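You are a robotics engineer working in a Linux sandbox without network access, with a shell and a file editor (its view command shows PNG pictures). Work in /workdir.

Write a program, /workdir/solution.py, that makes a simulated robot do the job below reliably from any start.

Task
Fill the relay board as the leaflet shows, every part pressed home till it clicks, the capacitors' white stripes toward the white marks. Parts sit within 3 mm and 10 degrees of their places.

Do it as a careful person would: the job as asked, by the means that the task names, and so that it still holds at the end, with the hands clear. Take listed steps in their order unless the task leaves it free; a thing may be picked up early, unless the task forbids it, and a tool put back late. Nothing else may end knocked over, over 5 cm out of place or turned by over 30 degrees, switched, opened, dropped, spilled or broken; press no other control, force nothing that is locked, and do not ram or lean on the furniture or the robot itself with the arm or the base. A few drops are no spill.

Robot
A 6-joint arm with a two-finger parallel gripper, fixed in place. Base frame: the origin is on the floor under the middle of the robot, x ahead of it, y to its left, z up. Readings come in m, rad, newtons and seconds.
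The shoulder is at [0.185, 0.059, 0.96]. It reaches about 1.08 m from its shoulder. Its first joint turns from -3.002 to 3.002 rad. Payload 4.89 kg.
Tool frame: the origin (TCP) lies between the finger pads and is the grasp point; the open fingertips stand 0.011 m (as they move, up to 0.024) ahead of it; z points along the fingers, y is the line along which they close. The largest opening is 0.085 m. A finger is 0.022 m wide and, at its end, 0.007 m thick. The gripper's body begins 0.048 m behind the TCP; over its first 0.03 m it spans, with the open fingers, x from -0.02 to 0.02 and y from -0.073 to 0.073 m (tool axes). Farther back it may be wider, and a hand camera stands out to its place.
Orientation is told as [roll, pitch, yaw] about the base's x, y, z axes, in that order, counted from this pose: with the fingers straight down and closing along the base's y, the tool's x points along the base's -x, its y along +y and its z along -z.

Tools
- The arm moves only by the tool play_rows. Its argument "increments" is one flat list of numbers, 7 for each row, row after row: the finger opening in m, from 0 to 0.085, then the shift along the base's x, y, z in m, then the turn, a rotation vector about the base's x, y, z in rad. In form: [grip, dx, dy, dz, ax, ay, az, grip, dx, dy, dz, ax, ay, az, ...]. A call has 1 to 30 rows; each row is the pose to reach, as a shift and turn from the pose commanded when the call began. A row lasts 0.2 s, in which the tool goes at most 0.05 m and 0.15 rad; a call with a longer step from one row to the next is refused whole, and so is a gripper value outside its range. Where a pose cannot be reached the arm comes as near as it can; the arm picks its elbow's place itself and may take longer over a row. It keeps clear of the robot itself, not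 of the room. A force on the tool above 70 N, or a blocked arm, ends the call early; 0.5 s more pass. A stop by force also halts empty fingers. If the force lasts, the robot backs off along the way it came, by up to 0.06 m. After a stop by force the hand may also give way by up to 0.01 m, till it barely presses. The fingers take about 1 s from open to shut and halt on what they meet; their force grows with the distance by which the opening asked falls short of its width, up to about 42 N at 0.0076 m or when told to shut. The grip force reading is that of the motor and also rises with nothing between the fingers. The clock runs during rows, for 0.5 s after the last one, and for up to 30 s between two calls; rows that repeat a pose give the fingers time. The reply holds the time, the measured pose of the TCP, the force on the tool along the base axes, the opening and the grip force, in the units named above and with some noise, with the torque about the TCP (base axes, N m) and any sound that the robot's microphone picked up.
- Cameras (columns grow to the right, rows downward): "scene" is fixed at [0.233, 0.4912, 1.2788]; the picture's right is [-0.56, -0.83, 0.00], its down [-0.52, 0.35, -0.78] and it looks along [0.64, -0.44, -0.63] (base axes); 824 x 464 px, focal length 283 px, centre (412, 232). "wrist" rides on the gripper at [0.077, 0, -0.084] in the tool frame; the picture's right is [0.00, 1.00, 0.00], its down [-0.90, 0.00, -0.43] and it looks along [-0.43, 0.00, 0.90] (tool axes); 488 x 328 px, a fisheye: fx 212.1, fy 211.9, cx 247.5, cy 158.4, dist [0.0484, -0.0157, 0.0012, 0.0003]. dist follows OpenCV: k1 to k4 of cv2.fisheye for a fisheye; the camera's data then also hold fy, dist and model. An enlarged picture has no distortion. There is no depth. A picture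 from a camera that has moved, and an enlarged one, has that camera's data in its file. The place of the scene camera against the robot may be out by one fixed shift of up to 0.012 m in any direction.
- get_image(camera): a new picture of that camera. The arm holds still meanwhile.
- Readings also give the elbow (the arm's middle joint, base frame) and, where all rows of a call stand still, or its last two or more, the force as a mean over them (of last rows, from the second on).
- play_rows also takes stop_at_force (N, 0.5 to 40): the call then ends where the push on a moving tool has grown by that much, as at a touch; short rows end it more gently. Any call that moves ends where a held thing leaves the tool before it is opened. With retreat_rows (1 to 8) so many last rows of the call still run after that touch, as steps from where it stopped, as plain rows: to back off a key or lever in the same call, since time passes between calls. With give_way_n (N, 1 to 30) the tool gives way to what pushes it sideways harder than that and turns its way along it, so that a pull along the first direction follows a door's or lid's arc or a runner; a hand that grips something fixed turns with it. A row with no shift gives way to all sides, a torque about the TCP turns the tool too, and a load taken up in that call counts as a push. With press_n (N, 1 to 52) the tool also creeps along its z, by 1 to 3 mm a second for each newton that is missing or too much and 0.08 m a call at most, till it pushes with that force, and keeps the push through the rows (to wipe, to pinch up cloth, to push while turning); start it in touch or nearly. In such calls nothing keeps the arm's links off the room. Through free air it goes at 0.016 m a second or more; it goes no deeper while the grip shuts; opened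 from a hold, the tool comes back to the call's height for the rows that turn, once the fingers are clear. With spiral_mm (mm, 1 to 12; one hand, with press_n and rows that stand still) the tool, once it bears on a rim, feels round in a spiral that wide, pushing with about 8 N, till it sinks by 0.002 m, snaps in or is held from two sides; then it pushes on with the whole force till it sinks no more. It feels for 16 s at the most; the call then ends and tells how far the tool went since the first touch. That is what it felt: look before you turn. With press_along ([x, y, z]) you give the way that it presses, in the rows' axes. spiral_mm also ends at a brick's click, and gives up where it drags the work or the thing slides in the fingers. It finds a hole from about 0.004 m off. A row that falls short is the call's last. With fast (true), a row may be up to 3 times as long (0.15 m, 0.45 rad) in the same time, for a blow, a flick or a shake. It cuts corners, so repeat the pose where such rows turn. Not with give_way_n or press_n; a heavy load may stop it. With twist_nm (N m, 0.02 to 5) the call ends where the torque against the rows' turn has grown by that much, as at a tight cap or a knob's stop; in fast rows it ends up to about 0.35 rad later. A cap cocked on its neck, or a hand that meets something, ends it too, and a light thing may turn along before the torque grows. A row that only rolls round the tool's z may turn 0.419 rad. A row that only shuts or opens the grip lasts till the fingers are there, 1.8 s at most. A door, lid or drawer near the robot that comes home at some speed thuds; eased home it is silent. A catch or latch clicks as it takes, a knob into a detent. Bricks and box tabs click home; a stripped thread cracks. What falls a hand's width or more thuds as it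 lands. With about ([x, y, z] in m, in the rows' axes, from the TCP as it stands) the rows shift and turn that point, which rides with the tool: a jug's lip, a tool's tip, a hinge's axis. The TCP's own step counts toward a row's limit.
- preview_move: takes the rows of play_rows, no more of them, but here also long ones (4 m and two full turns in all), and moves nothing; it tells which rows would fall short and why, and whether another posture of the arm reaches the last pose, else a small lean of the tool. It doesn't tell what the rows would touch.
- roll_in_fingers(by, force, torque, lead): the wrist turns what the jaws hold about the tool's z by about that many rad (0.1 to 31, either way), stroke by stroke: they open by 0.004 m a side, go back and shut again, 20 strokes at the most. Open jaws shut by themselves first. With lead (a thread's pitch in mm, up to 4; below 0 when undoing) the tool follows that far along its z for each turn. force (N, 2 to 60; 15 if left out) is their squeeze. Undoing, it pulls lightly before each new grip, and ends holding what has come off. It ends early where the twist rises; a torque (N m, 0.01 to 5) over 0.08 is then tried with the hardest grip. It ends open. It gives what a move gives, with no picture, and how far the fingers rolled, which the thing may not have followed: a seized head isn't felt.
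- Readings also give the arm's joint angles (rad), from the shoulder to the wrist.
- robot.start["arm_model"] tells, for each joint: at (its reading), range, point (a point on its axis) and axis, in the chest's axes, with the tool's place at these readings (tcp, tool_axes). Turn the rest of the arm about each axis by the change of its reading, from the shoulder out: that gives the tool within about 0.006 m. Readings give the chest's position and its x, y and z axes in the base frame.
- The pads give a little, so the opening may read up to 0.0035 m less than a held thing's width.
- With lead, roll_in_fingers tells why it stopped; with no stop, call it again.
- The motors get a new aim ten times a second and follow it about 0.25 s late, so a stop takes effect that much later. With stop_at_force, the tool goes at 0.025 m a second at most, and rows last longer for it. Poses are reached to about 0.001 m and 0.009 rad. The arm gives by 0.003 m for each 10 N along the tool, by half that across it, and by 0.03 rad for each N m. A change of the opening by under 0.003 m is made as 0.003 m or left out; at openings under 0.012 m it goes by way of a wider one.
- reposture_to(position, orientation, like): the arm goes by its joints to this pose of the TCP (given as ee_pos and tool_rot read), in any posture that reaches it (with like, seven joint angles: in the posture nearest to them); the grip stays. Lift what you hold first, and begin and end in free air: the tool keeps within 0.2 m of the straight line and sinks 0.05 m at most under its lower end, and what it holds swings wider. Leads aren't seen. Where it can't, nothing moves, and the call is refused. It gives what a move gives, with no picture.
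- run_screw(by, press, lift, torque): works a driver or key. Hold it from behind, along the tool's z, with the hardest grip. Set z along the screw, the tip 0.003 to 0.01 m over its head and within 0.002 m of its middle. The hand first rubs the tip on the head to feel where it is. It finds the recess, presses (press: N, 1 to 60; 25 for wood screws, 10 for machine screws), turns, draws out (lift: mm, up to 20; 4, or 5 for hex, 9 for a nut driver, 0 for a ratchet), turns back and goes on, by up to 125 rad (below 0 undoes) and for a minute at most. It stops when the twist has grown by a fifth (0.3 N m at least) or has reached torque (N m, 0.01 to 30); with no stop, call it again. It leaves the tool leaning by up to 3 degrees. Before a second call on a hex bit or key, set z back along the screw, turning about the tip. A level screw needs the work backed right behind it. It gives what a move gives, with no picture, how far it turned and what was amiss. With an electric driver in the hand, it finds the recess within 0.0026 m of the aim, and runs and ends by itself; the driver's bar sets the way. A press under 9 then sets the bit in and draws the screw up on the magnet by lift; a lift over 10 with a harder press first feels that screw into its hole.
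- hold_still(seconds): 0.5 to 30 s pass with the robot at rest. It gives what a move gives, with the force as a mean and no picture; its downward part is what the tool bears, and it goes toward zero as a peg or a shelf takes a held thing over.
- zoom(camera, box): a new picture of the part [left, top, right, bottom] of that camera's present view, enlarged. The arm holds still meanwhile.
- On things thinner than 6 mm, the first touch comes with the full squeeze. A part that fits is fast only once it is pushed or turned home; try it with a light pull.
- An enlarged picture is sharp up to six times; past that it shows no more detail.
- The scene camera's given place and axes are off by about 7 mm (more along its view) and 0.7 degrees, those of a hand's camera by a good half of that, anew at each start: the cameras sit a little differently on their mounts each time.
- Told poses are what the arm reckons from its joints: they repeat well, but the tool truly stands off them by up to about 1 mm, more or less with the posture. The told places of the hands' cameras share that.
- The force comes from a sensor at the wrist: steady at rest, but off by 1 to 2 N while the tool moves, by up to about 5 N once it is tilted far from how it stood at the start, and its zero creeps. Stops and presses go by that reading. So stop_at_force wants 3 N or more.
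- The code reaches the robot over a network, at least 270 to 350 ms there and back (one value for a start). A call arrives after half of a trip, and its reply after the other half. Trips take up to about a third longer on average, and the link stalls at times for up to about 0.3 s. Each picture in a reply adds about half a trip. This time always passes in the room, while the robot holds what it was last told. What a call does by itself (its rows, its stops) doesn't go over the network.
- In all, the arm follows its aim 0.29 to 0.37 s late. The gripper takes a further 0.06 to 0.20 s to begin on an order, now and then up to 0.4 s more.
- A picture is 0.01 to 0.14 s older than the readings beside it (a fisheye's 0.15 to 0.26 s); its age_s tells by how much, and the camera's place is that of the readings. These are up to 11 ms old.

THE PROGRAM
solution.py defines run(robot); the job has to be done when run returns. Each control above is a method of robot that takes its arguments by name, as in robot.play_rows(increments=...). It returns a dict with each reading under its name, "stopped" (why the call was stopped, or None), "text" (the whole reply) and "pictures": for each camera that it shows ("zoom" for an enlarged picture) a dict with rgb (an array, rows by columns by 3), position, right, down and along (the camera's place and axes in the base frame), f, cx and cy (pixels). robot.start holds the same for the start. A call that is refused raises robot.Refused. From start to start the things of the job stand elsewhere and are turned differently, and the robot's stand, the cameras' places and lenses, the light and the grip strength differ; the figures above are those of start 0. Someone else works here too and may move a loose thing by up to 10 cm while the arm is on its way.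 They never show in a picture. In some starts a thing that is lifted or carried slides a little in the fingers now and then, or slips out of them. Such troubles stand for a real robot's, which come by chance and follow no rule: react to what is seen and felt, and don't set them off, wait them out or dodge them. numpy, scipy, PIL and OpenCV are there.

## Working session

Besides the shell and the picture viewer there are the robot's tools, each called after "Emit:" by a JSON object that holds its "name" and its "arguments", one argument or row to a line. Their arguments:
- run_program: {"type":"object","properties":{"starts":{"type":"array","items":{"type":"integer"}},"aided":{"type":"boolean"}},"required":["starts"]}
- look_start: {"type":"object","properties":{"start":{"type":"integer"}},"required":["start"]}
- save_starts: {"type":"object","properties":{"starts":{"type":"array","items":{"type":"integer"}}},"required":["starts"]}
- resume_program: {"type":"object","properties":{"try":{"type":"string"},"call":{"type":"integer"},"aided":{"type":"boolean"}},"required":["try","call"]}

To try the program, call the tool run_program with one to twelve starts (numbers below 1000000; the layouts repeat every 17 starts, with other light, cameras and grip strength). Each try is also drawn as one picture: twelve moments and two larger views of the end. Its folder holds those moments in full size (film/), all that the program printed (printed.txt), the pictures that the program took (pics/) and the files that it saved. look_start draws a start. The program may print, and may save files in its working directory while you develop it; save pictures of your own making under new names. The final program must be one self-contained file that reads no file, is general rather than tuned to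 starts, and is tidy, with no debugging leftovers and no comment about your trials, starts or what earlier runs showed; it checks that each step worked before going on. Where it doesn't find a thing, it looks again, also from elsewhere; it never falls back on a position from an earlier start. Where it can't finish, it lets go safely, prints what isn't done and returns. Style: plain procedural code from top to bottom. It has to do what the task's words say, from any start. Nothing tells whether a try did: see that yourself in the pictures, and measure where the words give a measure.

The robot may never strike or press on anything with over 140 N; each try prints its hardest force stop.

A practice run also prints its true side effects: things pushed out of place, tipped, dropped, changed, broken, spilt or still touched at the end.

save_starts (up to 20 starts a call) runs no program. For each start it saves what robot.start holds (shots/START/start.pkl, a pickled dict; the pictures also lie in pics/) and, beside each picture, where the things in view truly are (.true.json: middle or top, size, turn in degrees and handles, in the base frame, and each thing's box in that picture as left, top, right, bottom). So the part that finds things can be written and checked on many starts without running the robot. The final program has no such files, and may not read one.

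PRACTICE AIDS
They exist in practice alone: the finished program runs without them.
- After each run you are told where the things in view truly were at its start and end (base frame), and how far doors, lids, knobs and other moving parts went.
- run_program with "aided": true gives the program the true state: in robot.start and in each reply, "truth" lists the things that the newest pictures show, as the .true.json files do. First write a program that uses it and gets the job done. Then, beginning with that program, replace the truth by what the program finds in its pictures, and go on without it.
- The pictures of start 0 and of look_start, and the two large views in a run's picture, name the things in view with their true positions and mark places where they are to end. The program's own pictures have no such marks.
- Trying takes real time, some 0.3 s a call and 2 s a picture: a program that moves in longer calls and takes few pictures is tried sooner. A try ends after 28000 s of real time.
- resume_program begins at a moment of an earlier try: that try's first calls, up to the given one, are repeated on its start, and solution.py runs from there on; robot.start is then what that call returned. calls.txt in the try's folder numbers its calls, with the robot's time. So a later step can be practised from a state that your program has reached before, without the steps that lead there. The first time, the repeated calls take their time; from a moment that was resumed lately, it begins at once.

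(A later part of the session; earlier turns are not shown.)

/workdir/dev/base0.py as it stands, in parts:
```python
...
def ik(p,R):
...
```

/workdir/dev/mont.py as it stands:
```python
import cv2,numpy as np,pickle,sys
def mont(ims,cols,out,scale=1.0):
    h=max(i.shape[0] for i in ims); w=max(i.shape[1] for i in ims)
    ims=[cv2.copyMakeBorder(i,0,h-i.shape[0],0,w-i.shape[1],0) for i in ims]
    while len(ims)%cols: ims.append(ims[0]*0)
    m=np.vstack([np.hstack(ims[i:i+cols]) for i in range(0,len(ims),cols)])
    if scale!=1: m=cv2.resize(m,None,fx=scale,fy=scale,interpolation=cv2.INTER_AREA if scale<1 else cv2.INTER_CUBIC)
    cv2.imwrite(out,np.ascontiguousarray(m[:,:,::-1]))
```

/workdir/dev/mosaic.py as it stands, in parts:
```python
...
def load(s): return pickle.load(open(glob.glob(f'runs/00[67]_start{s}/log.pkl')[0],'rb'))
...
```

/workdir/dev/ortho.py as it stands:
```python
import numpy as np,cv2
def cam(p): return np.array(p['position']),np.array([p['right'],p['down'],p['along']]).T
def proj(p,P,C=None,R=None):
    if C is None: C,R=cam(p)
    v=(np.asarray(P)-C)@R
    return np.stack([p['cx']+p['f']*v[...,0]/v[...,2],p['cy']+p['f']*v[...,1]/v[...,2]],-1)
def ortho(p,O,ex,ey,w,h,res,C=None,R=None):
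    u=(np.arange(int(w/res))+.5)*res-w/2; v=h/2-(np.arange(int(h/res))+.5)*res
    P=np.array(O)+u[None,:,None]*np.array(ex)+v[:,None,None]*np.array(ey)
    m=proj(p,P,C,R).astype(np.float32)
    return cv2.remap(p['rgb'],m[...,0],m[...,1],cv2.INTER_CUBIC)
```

View /workdir/v/a.png

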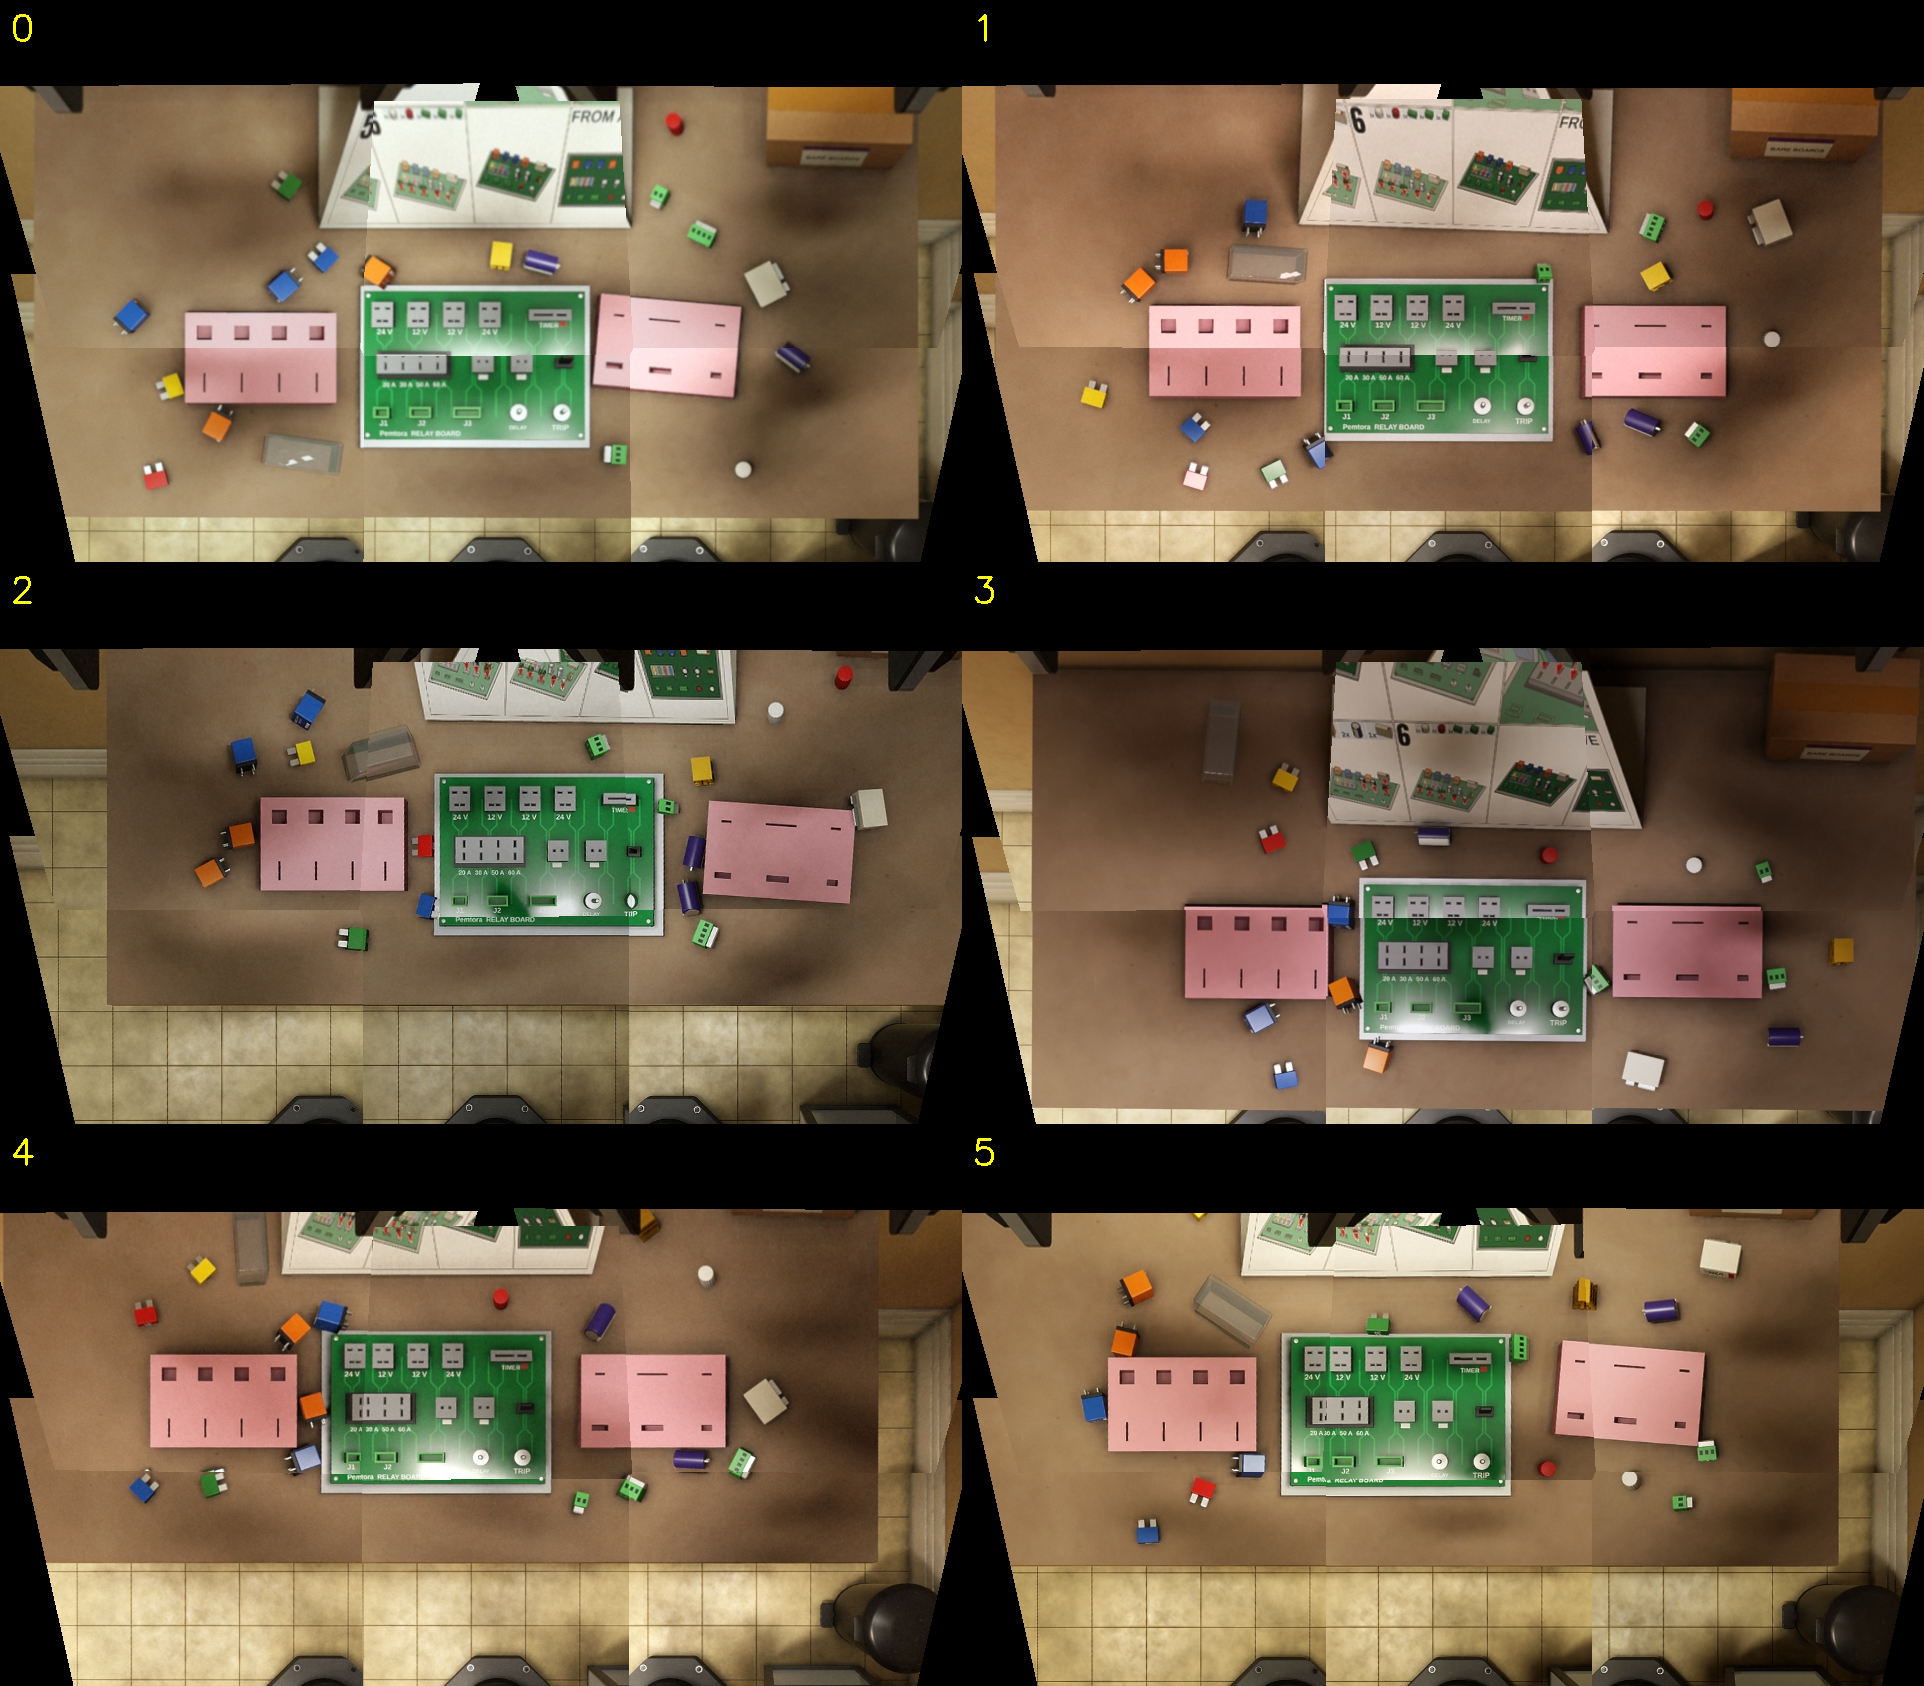

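View /workdir/v/b.png

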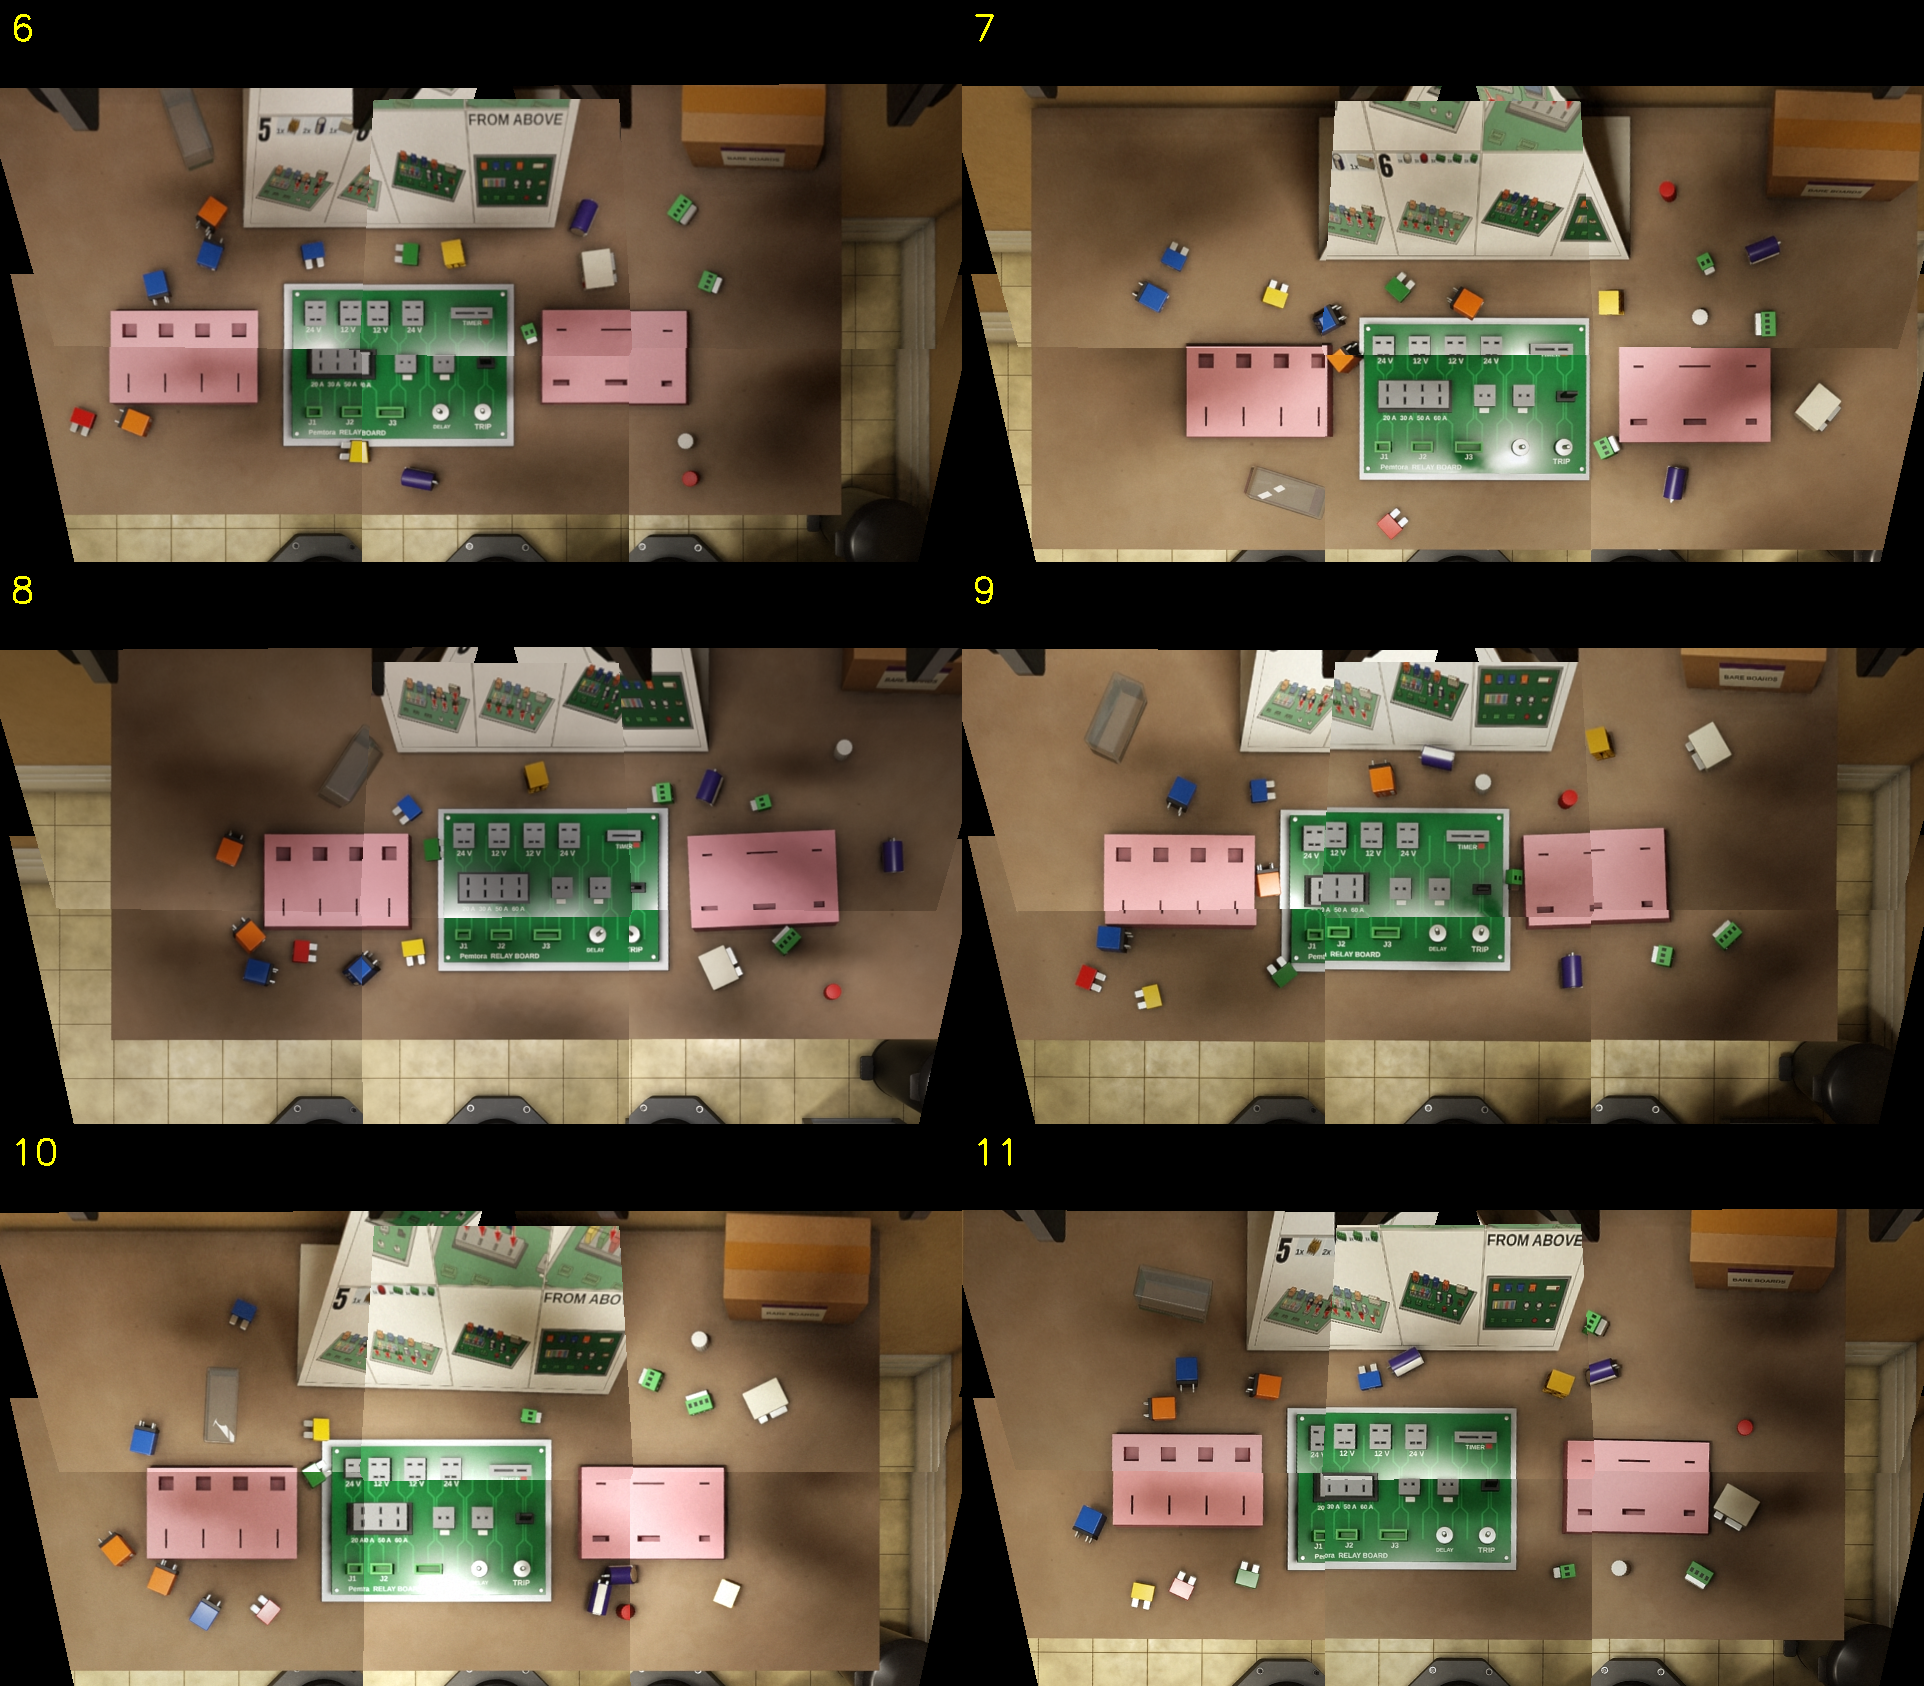

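View /workdir/v/c.png

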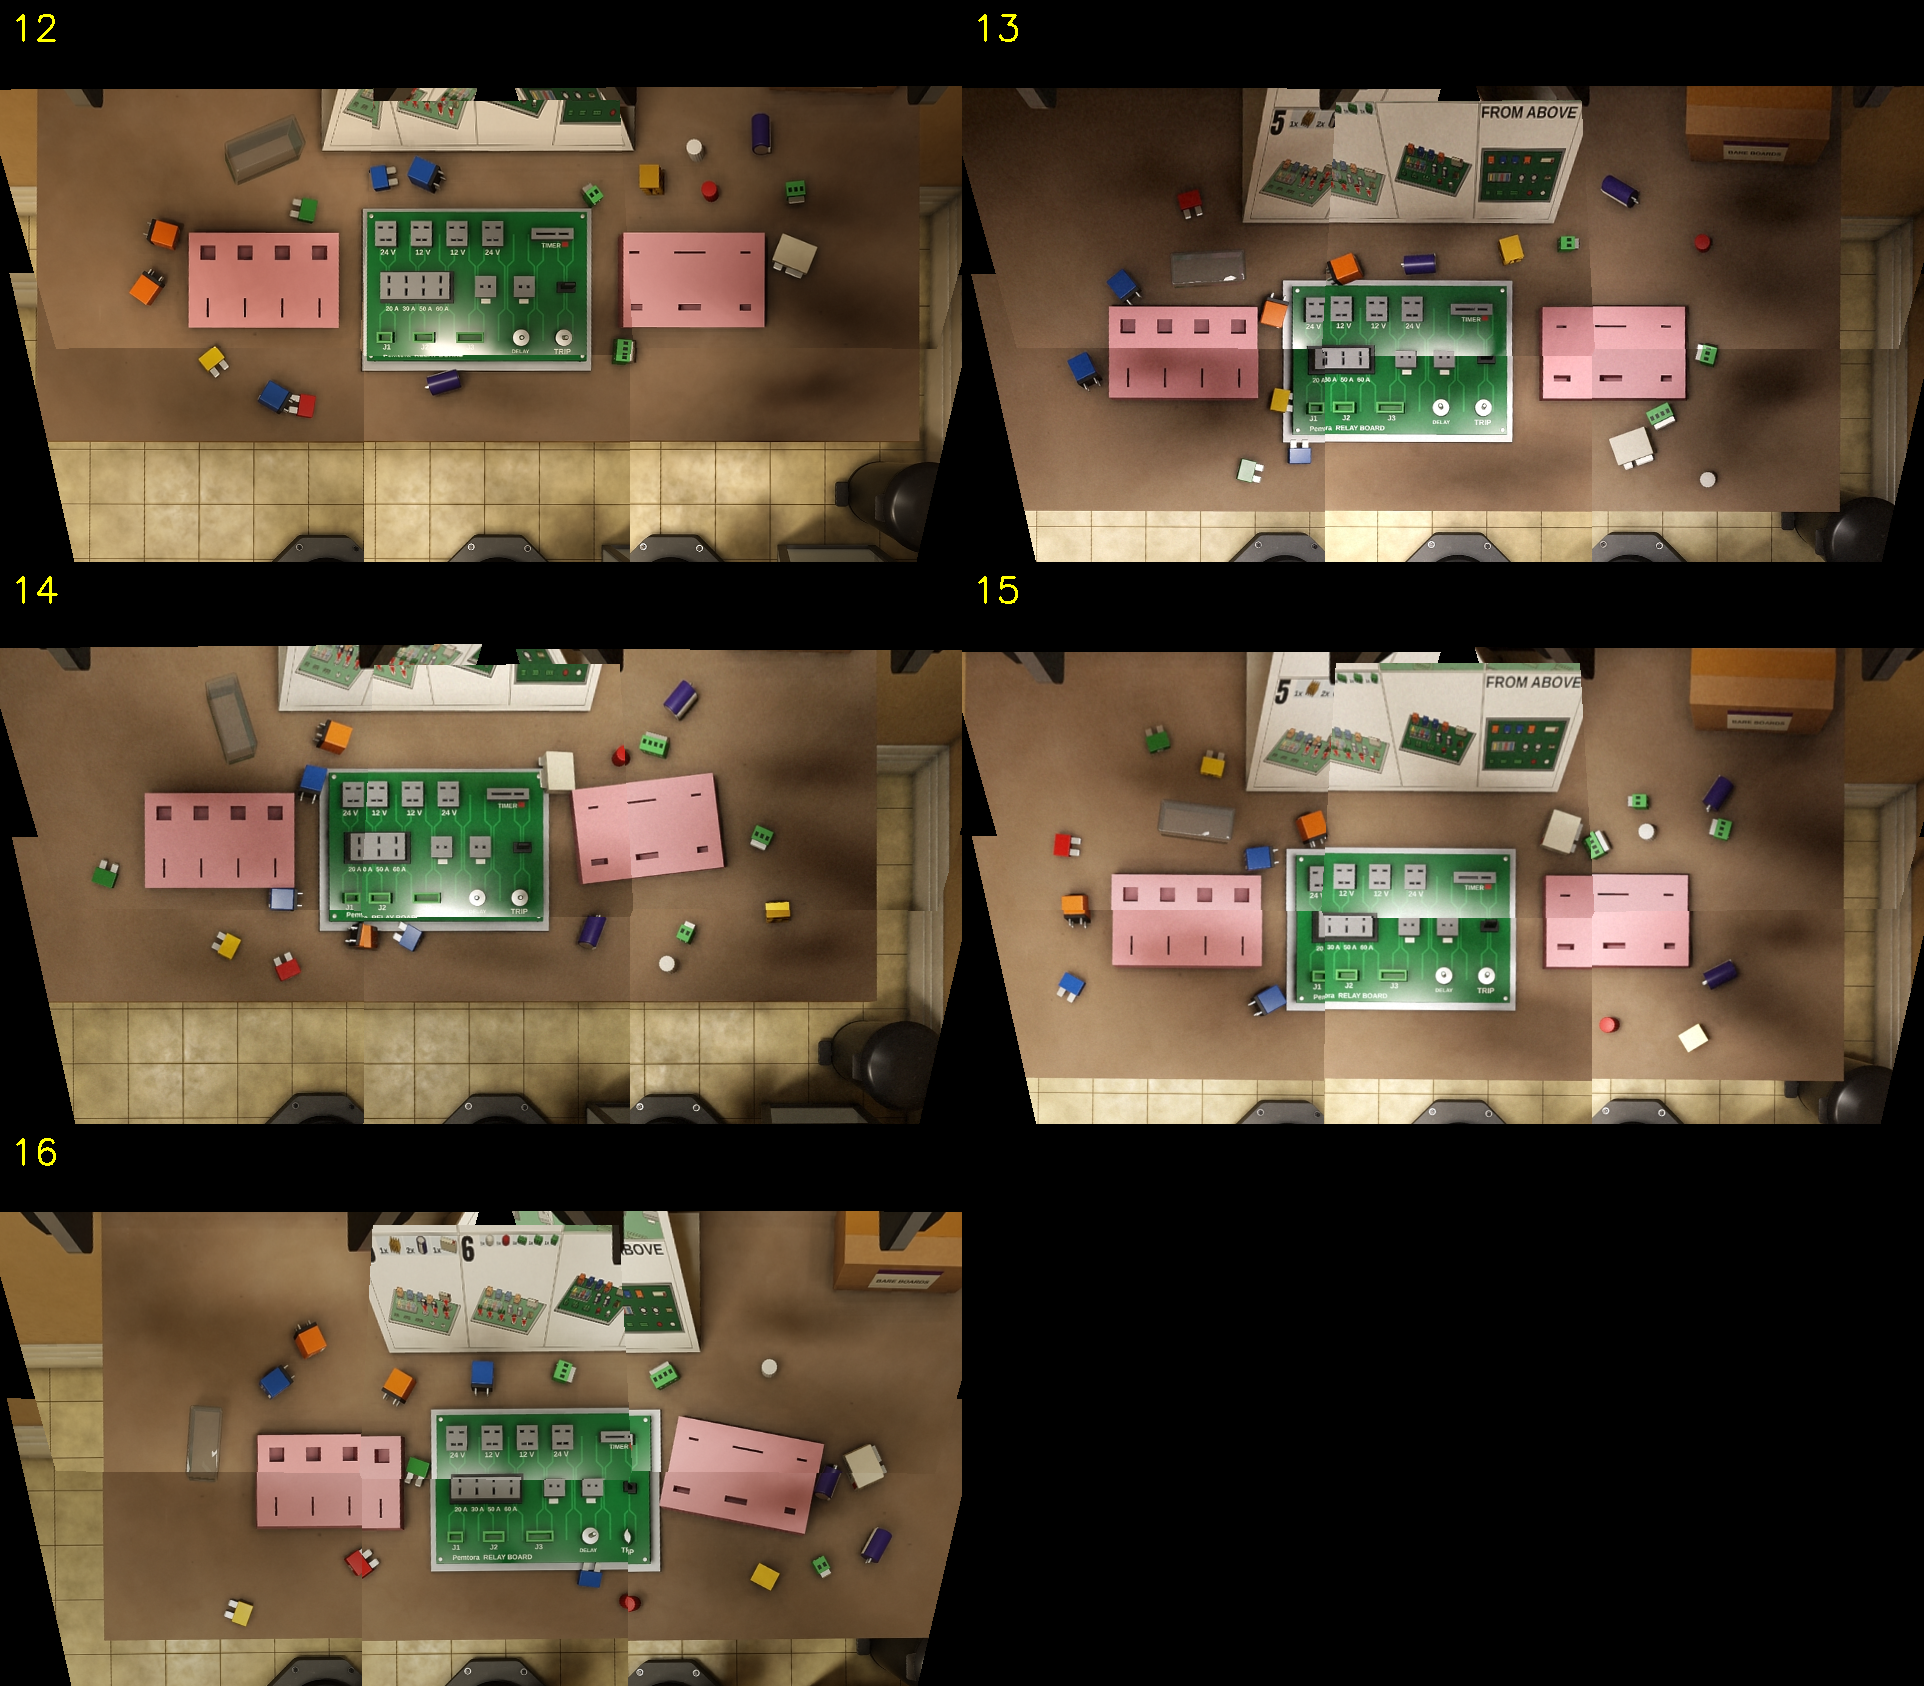

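```bash
cd /workdir
cat > dev/ba0.py <<'E'
import sys; sys.path.insert(0,'dev')
from mont import *; from ortho import *
from scipy.spatial.transform import Rotation as Rot
from scipy.optimize import least_squares
from scipy.sparse import lil_matrix
L=[p for p in pickle.load(open('runs/005_start0/log.pkl','rb')) if p['tag']=='board']
O=np.array([0.652,0.028,0.757]);ex=np.array([0,-1.,0]);ey=np.array([1.,0,0]);w,h,res=0.32,0.23,0.0004
G=[cv2.cvtColor(ortho(p,O,ex,ey,w,h,res),cv2.COLOR_RGB2GRAY) for p in L]
sift=cv2.SIFT_create(1500); F=[sift.detectAndCompute(g,None) for g in G]
def w3(k): return O+((k[0]+.5)*res-w/2)*ex+(h/2-(k[1]+.5)*res)*ey
obs=[]
for i in range(len(L)):
  for j in range(i):
    ms=cv2.BFMatcher().knnMatch(F[i][1],F[j][1],k=2)
    for m,n in ms:
        a,b=F[i][0][m.queryIdx],F[j][0][m.trainIdx]
        if m.distance<0.7*n.distance and np.hypot(a.pt[0]-b.pt[0],a.pt[1]-b.pt[1])<25 and a.size<12:
            ua,ub=proj(L[i],w3(a.pt)),proj(L[j],w3(b.pt))
            if min(ua.min(),ub.min())>8 and max(ua.max(),ub.max())<480: obs.append((i,j,*ua,*ub))
obs=np.array(obs); print(len(obs))
I,J=obs[:,0].astype(int),obs[:,1].astype(int)
f=np.array([p['f'] for p in L]);cx=np.array([p['cx'] for p in L]);cy=np.array([p['cy'] for p in L])
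C0=np.array([cam(p)[0] for p in L]);RR=np.array([cam(p)[1] for p in L])
def cams(x):
    C=C0+RR@x[:3]*1e-3+x[8:].reshape(-1,6)[:,:3]*1e-3
    R=Rot.from_rotvec(x[8:].reshape(-1,6)[:,3:]*1e-3).as_matrix()@RR@Rot.from_rotvec(x[3:6]*1e-3).as_matrix()
    return C,R
def rays(x):
    C,R=cams(x)
    def ray(I,uv):
        d=np.stack([(uv[:,0]-cx[I]+0.5)/f[I]/(1+x[6]*1e-3),(uv[:,1]-cy[I]+0.5)/f[I]/(1+x[6]*1e-3),np.ones(len(I))],1); d=np.einsum('nij,nj->ni',R[I],d); return C[I],d/np.linalg.norm(d,axis=1)[:,None]
    return ray(I,obs[:,2:4]),ray(J,obs[:,4:6])
def fun(x):
    (a,u),(b,v)=rays(x); n=np.cross(u,v); n/=np.linalg.norm(n,axis=1)[:,None]
    e=((a-b)*n).sum(1)*1e3/0.15
    e=np.sign(e)*np.sqrt(np.log1p(e*e))
    return np.r_[e,x[:6]/10,x[6]/5,x[7],(x[8:].reshape(-1,6)/[.15,.15,.15,.5,.5,.5]).ravel()]
x=np.zeros(8+6*len(L))
x=least_squares(fun,x).x
np.set_printoptions(precision=2,suppress=True,linewidth=150)
print(x[:8]); print(x[8:].reshape(-1,6).std(0))
(a,u),(b,v)=rays(x); n=np.cross(u,v); s=np.linalg.norm(n,axis=1); e=((a-b)*n).sum(1)/s*1e3; print(np.median(abs(e)))
t=(np.cross(b-a,v)*n).sum(1)/s**2; P=a+t[:,None]*u
k=(abs(e)<.2)&(s>0.4); hh,ed=np.histogram((P[k,2]-0.74)*1e3,np.arange(0,40,.5)); print([(a,b) for a,b in zip(ed.tolist(),hh.tolist()) if b>8])
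C,R=cams(x)
pickle.dump((x,C,R),open('dev/cal0.pkl','wb'))
E
python3 dev/ba0.py
```

```text
2824
[-3.77 -0.16  4.88 -8.89  8.14  0.68 -0.9   0.  ]
[0.06 0.09 0.1  0.18 0.17 0.3 ]
0.04616520751195807
[(15.5, 13), (16.0, 1066), (16.5, 532), (17.0, 10), (25.0, 14)]
```

```bash
cd /workdir; sed -i "s/m=proj(p,P,C,R).astype(np.float32)/m=(proj(p,P,C,R)-0.5).astype(np.float32)/" dev/ortho.py; python3 - <<'E'
import sys; sys.path.insert(0,'dev')
from mont import *; from ortho import *
L=[p for p in pickle.load(open('runs/005_start0/log.pkl','rb')) if p['tag']=='board']
x,C,R=pickle.load(open('dev/cal0.pkl','rb'))
ex=np.array([0,-1.,0]);ey=np.array([1.,0,0]);w,h,res=0.32,0.23,0.0002
def med(z,res):
    st=np.array([ortho(p,[0.652,0.028,0.74+z],ex,ey,w,h,res,C[i],R[i]) for i,p in enumerate(L)]).astype(np.float32)
    st[st.sum(-1)==0]=np.nan
    return np.nan_to_num(np.nanmedian(st,0)).astype(np.uint8)
im=med(0.0254,res)
for X in range(-160,160,10):
    u=int((X/1000+w/2)/res); cv2.line(im,(u,0),(u,12),(255,255,0)); cv2.putText(im,str(X),(u-12,24),0,0.35,(255,255,0))
for Y in range(-110,120,10):
    v=int((h/2-Y/1000)/res); cv2.line(im,(0,v),(12,v),(255,255,0)); cv2.putText(im,str(Y),(14,v+4),0,0.35,(255,255,0))
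mont([im],1,'v/a.png')
E
```

```text
(no output)
```

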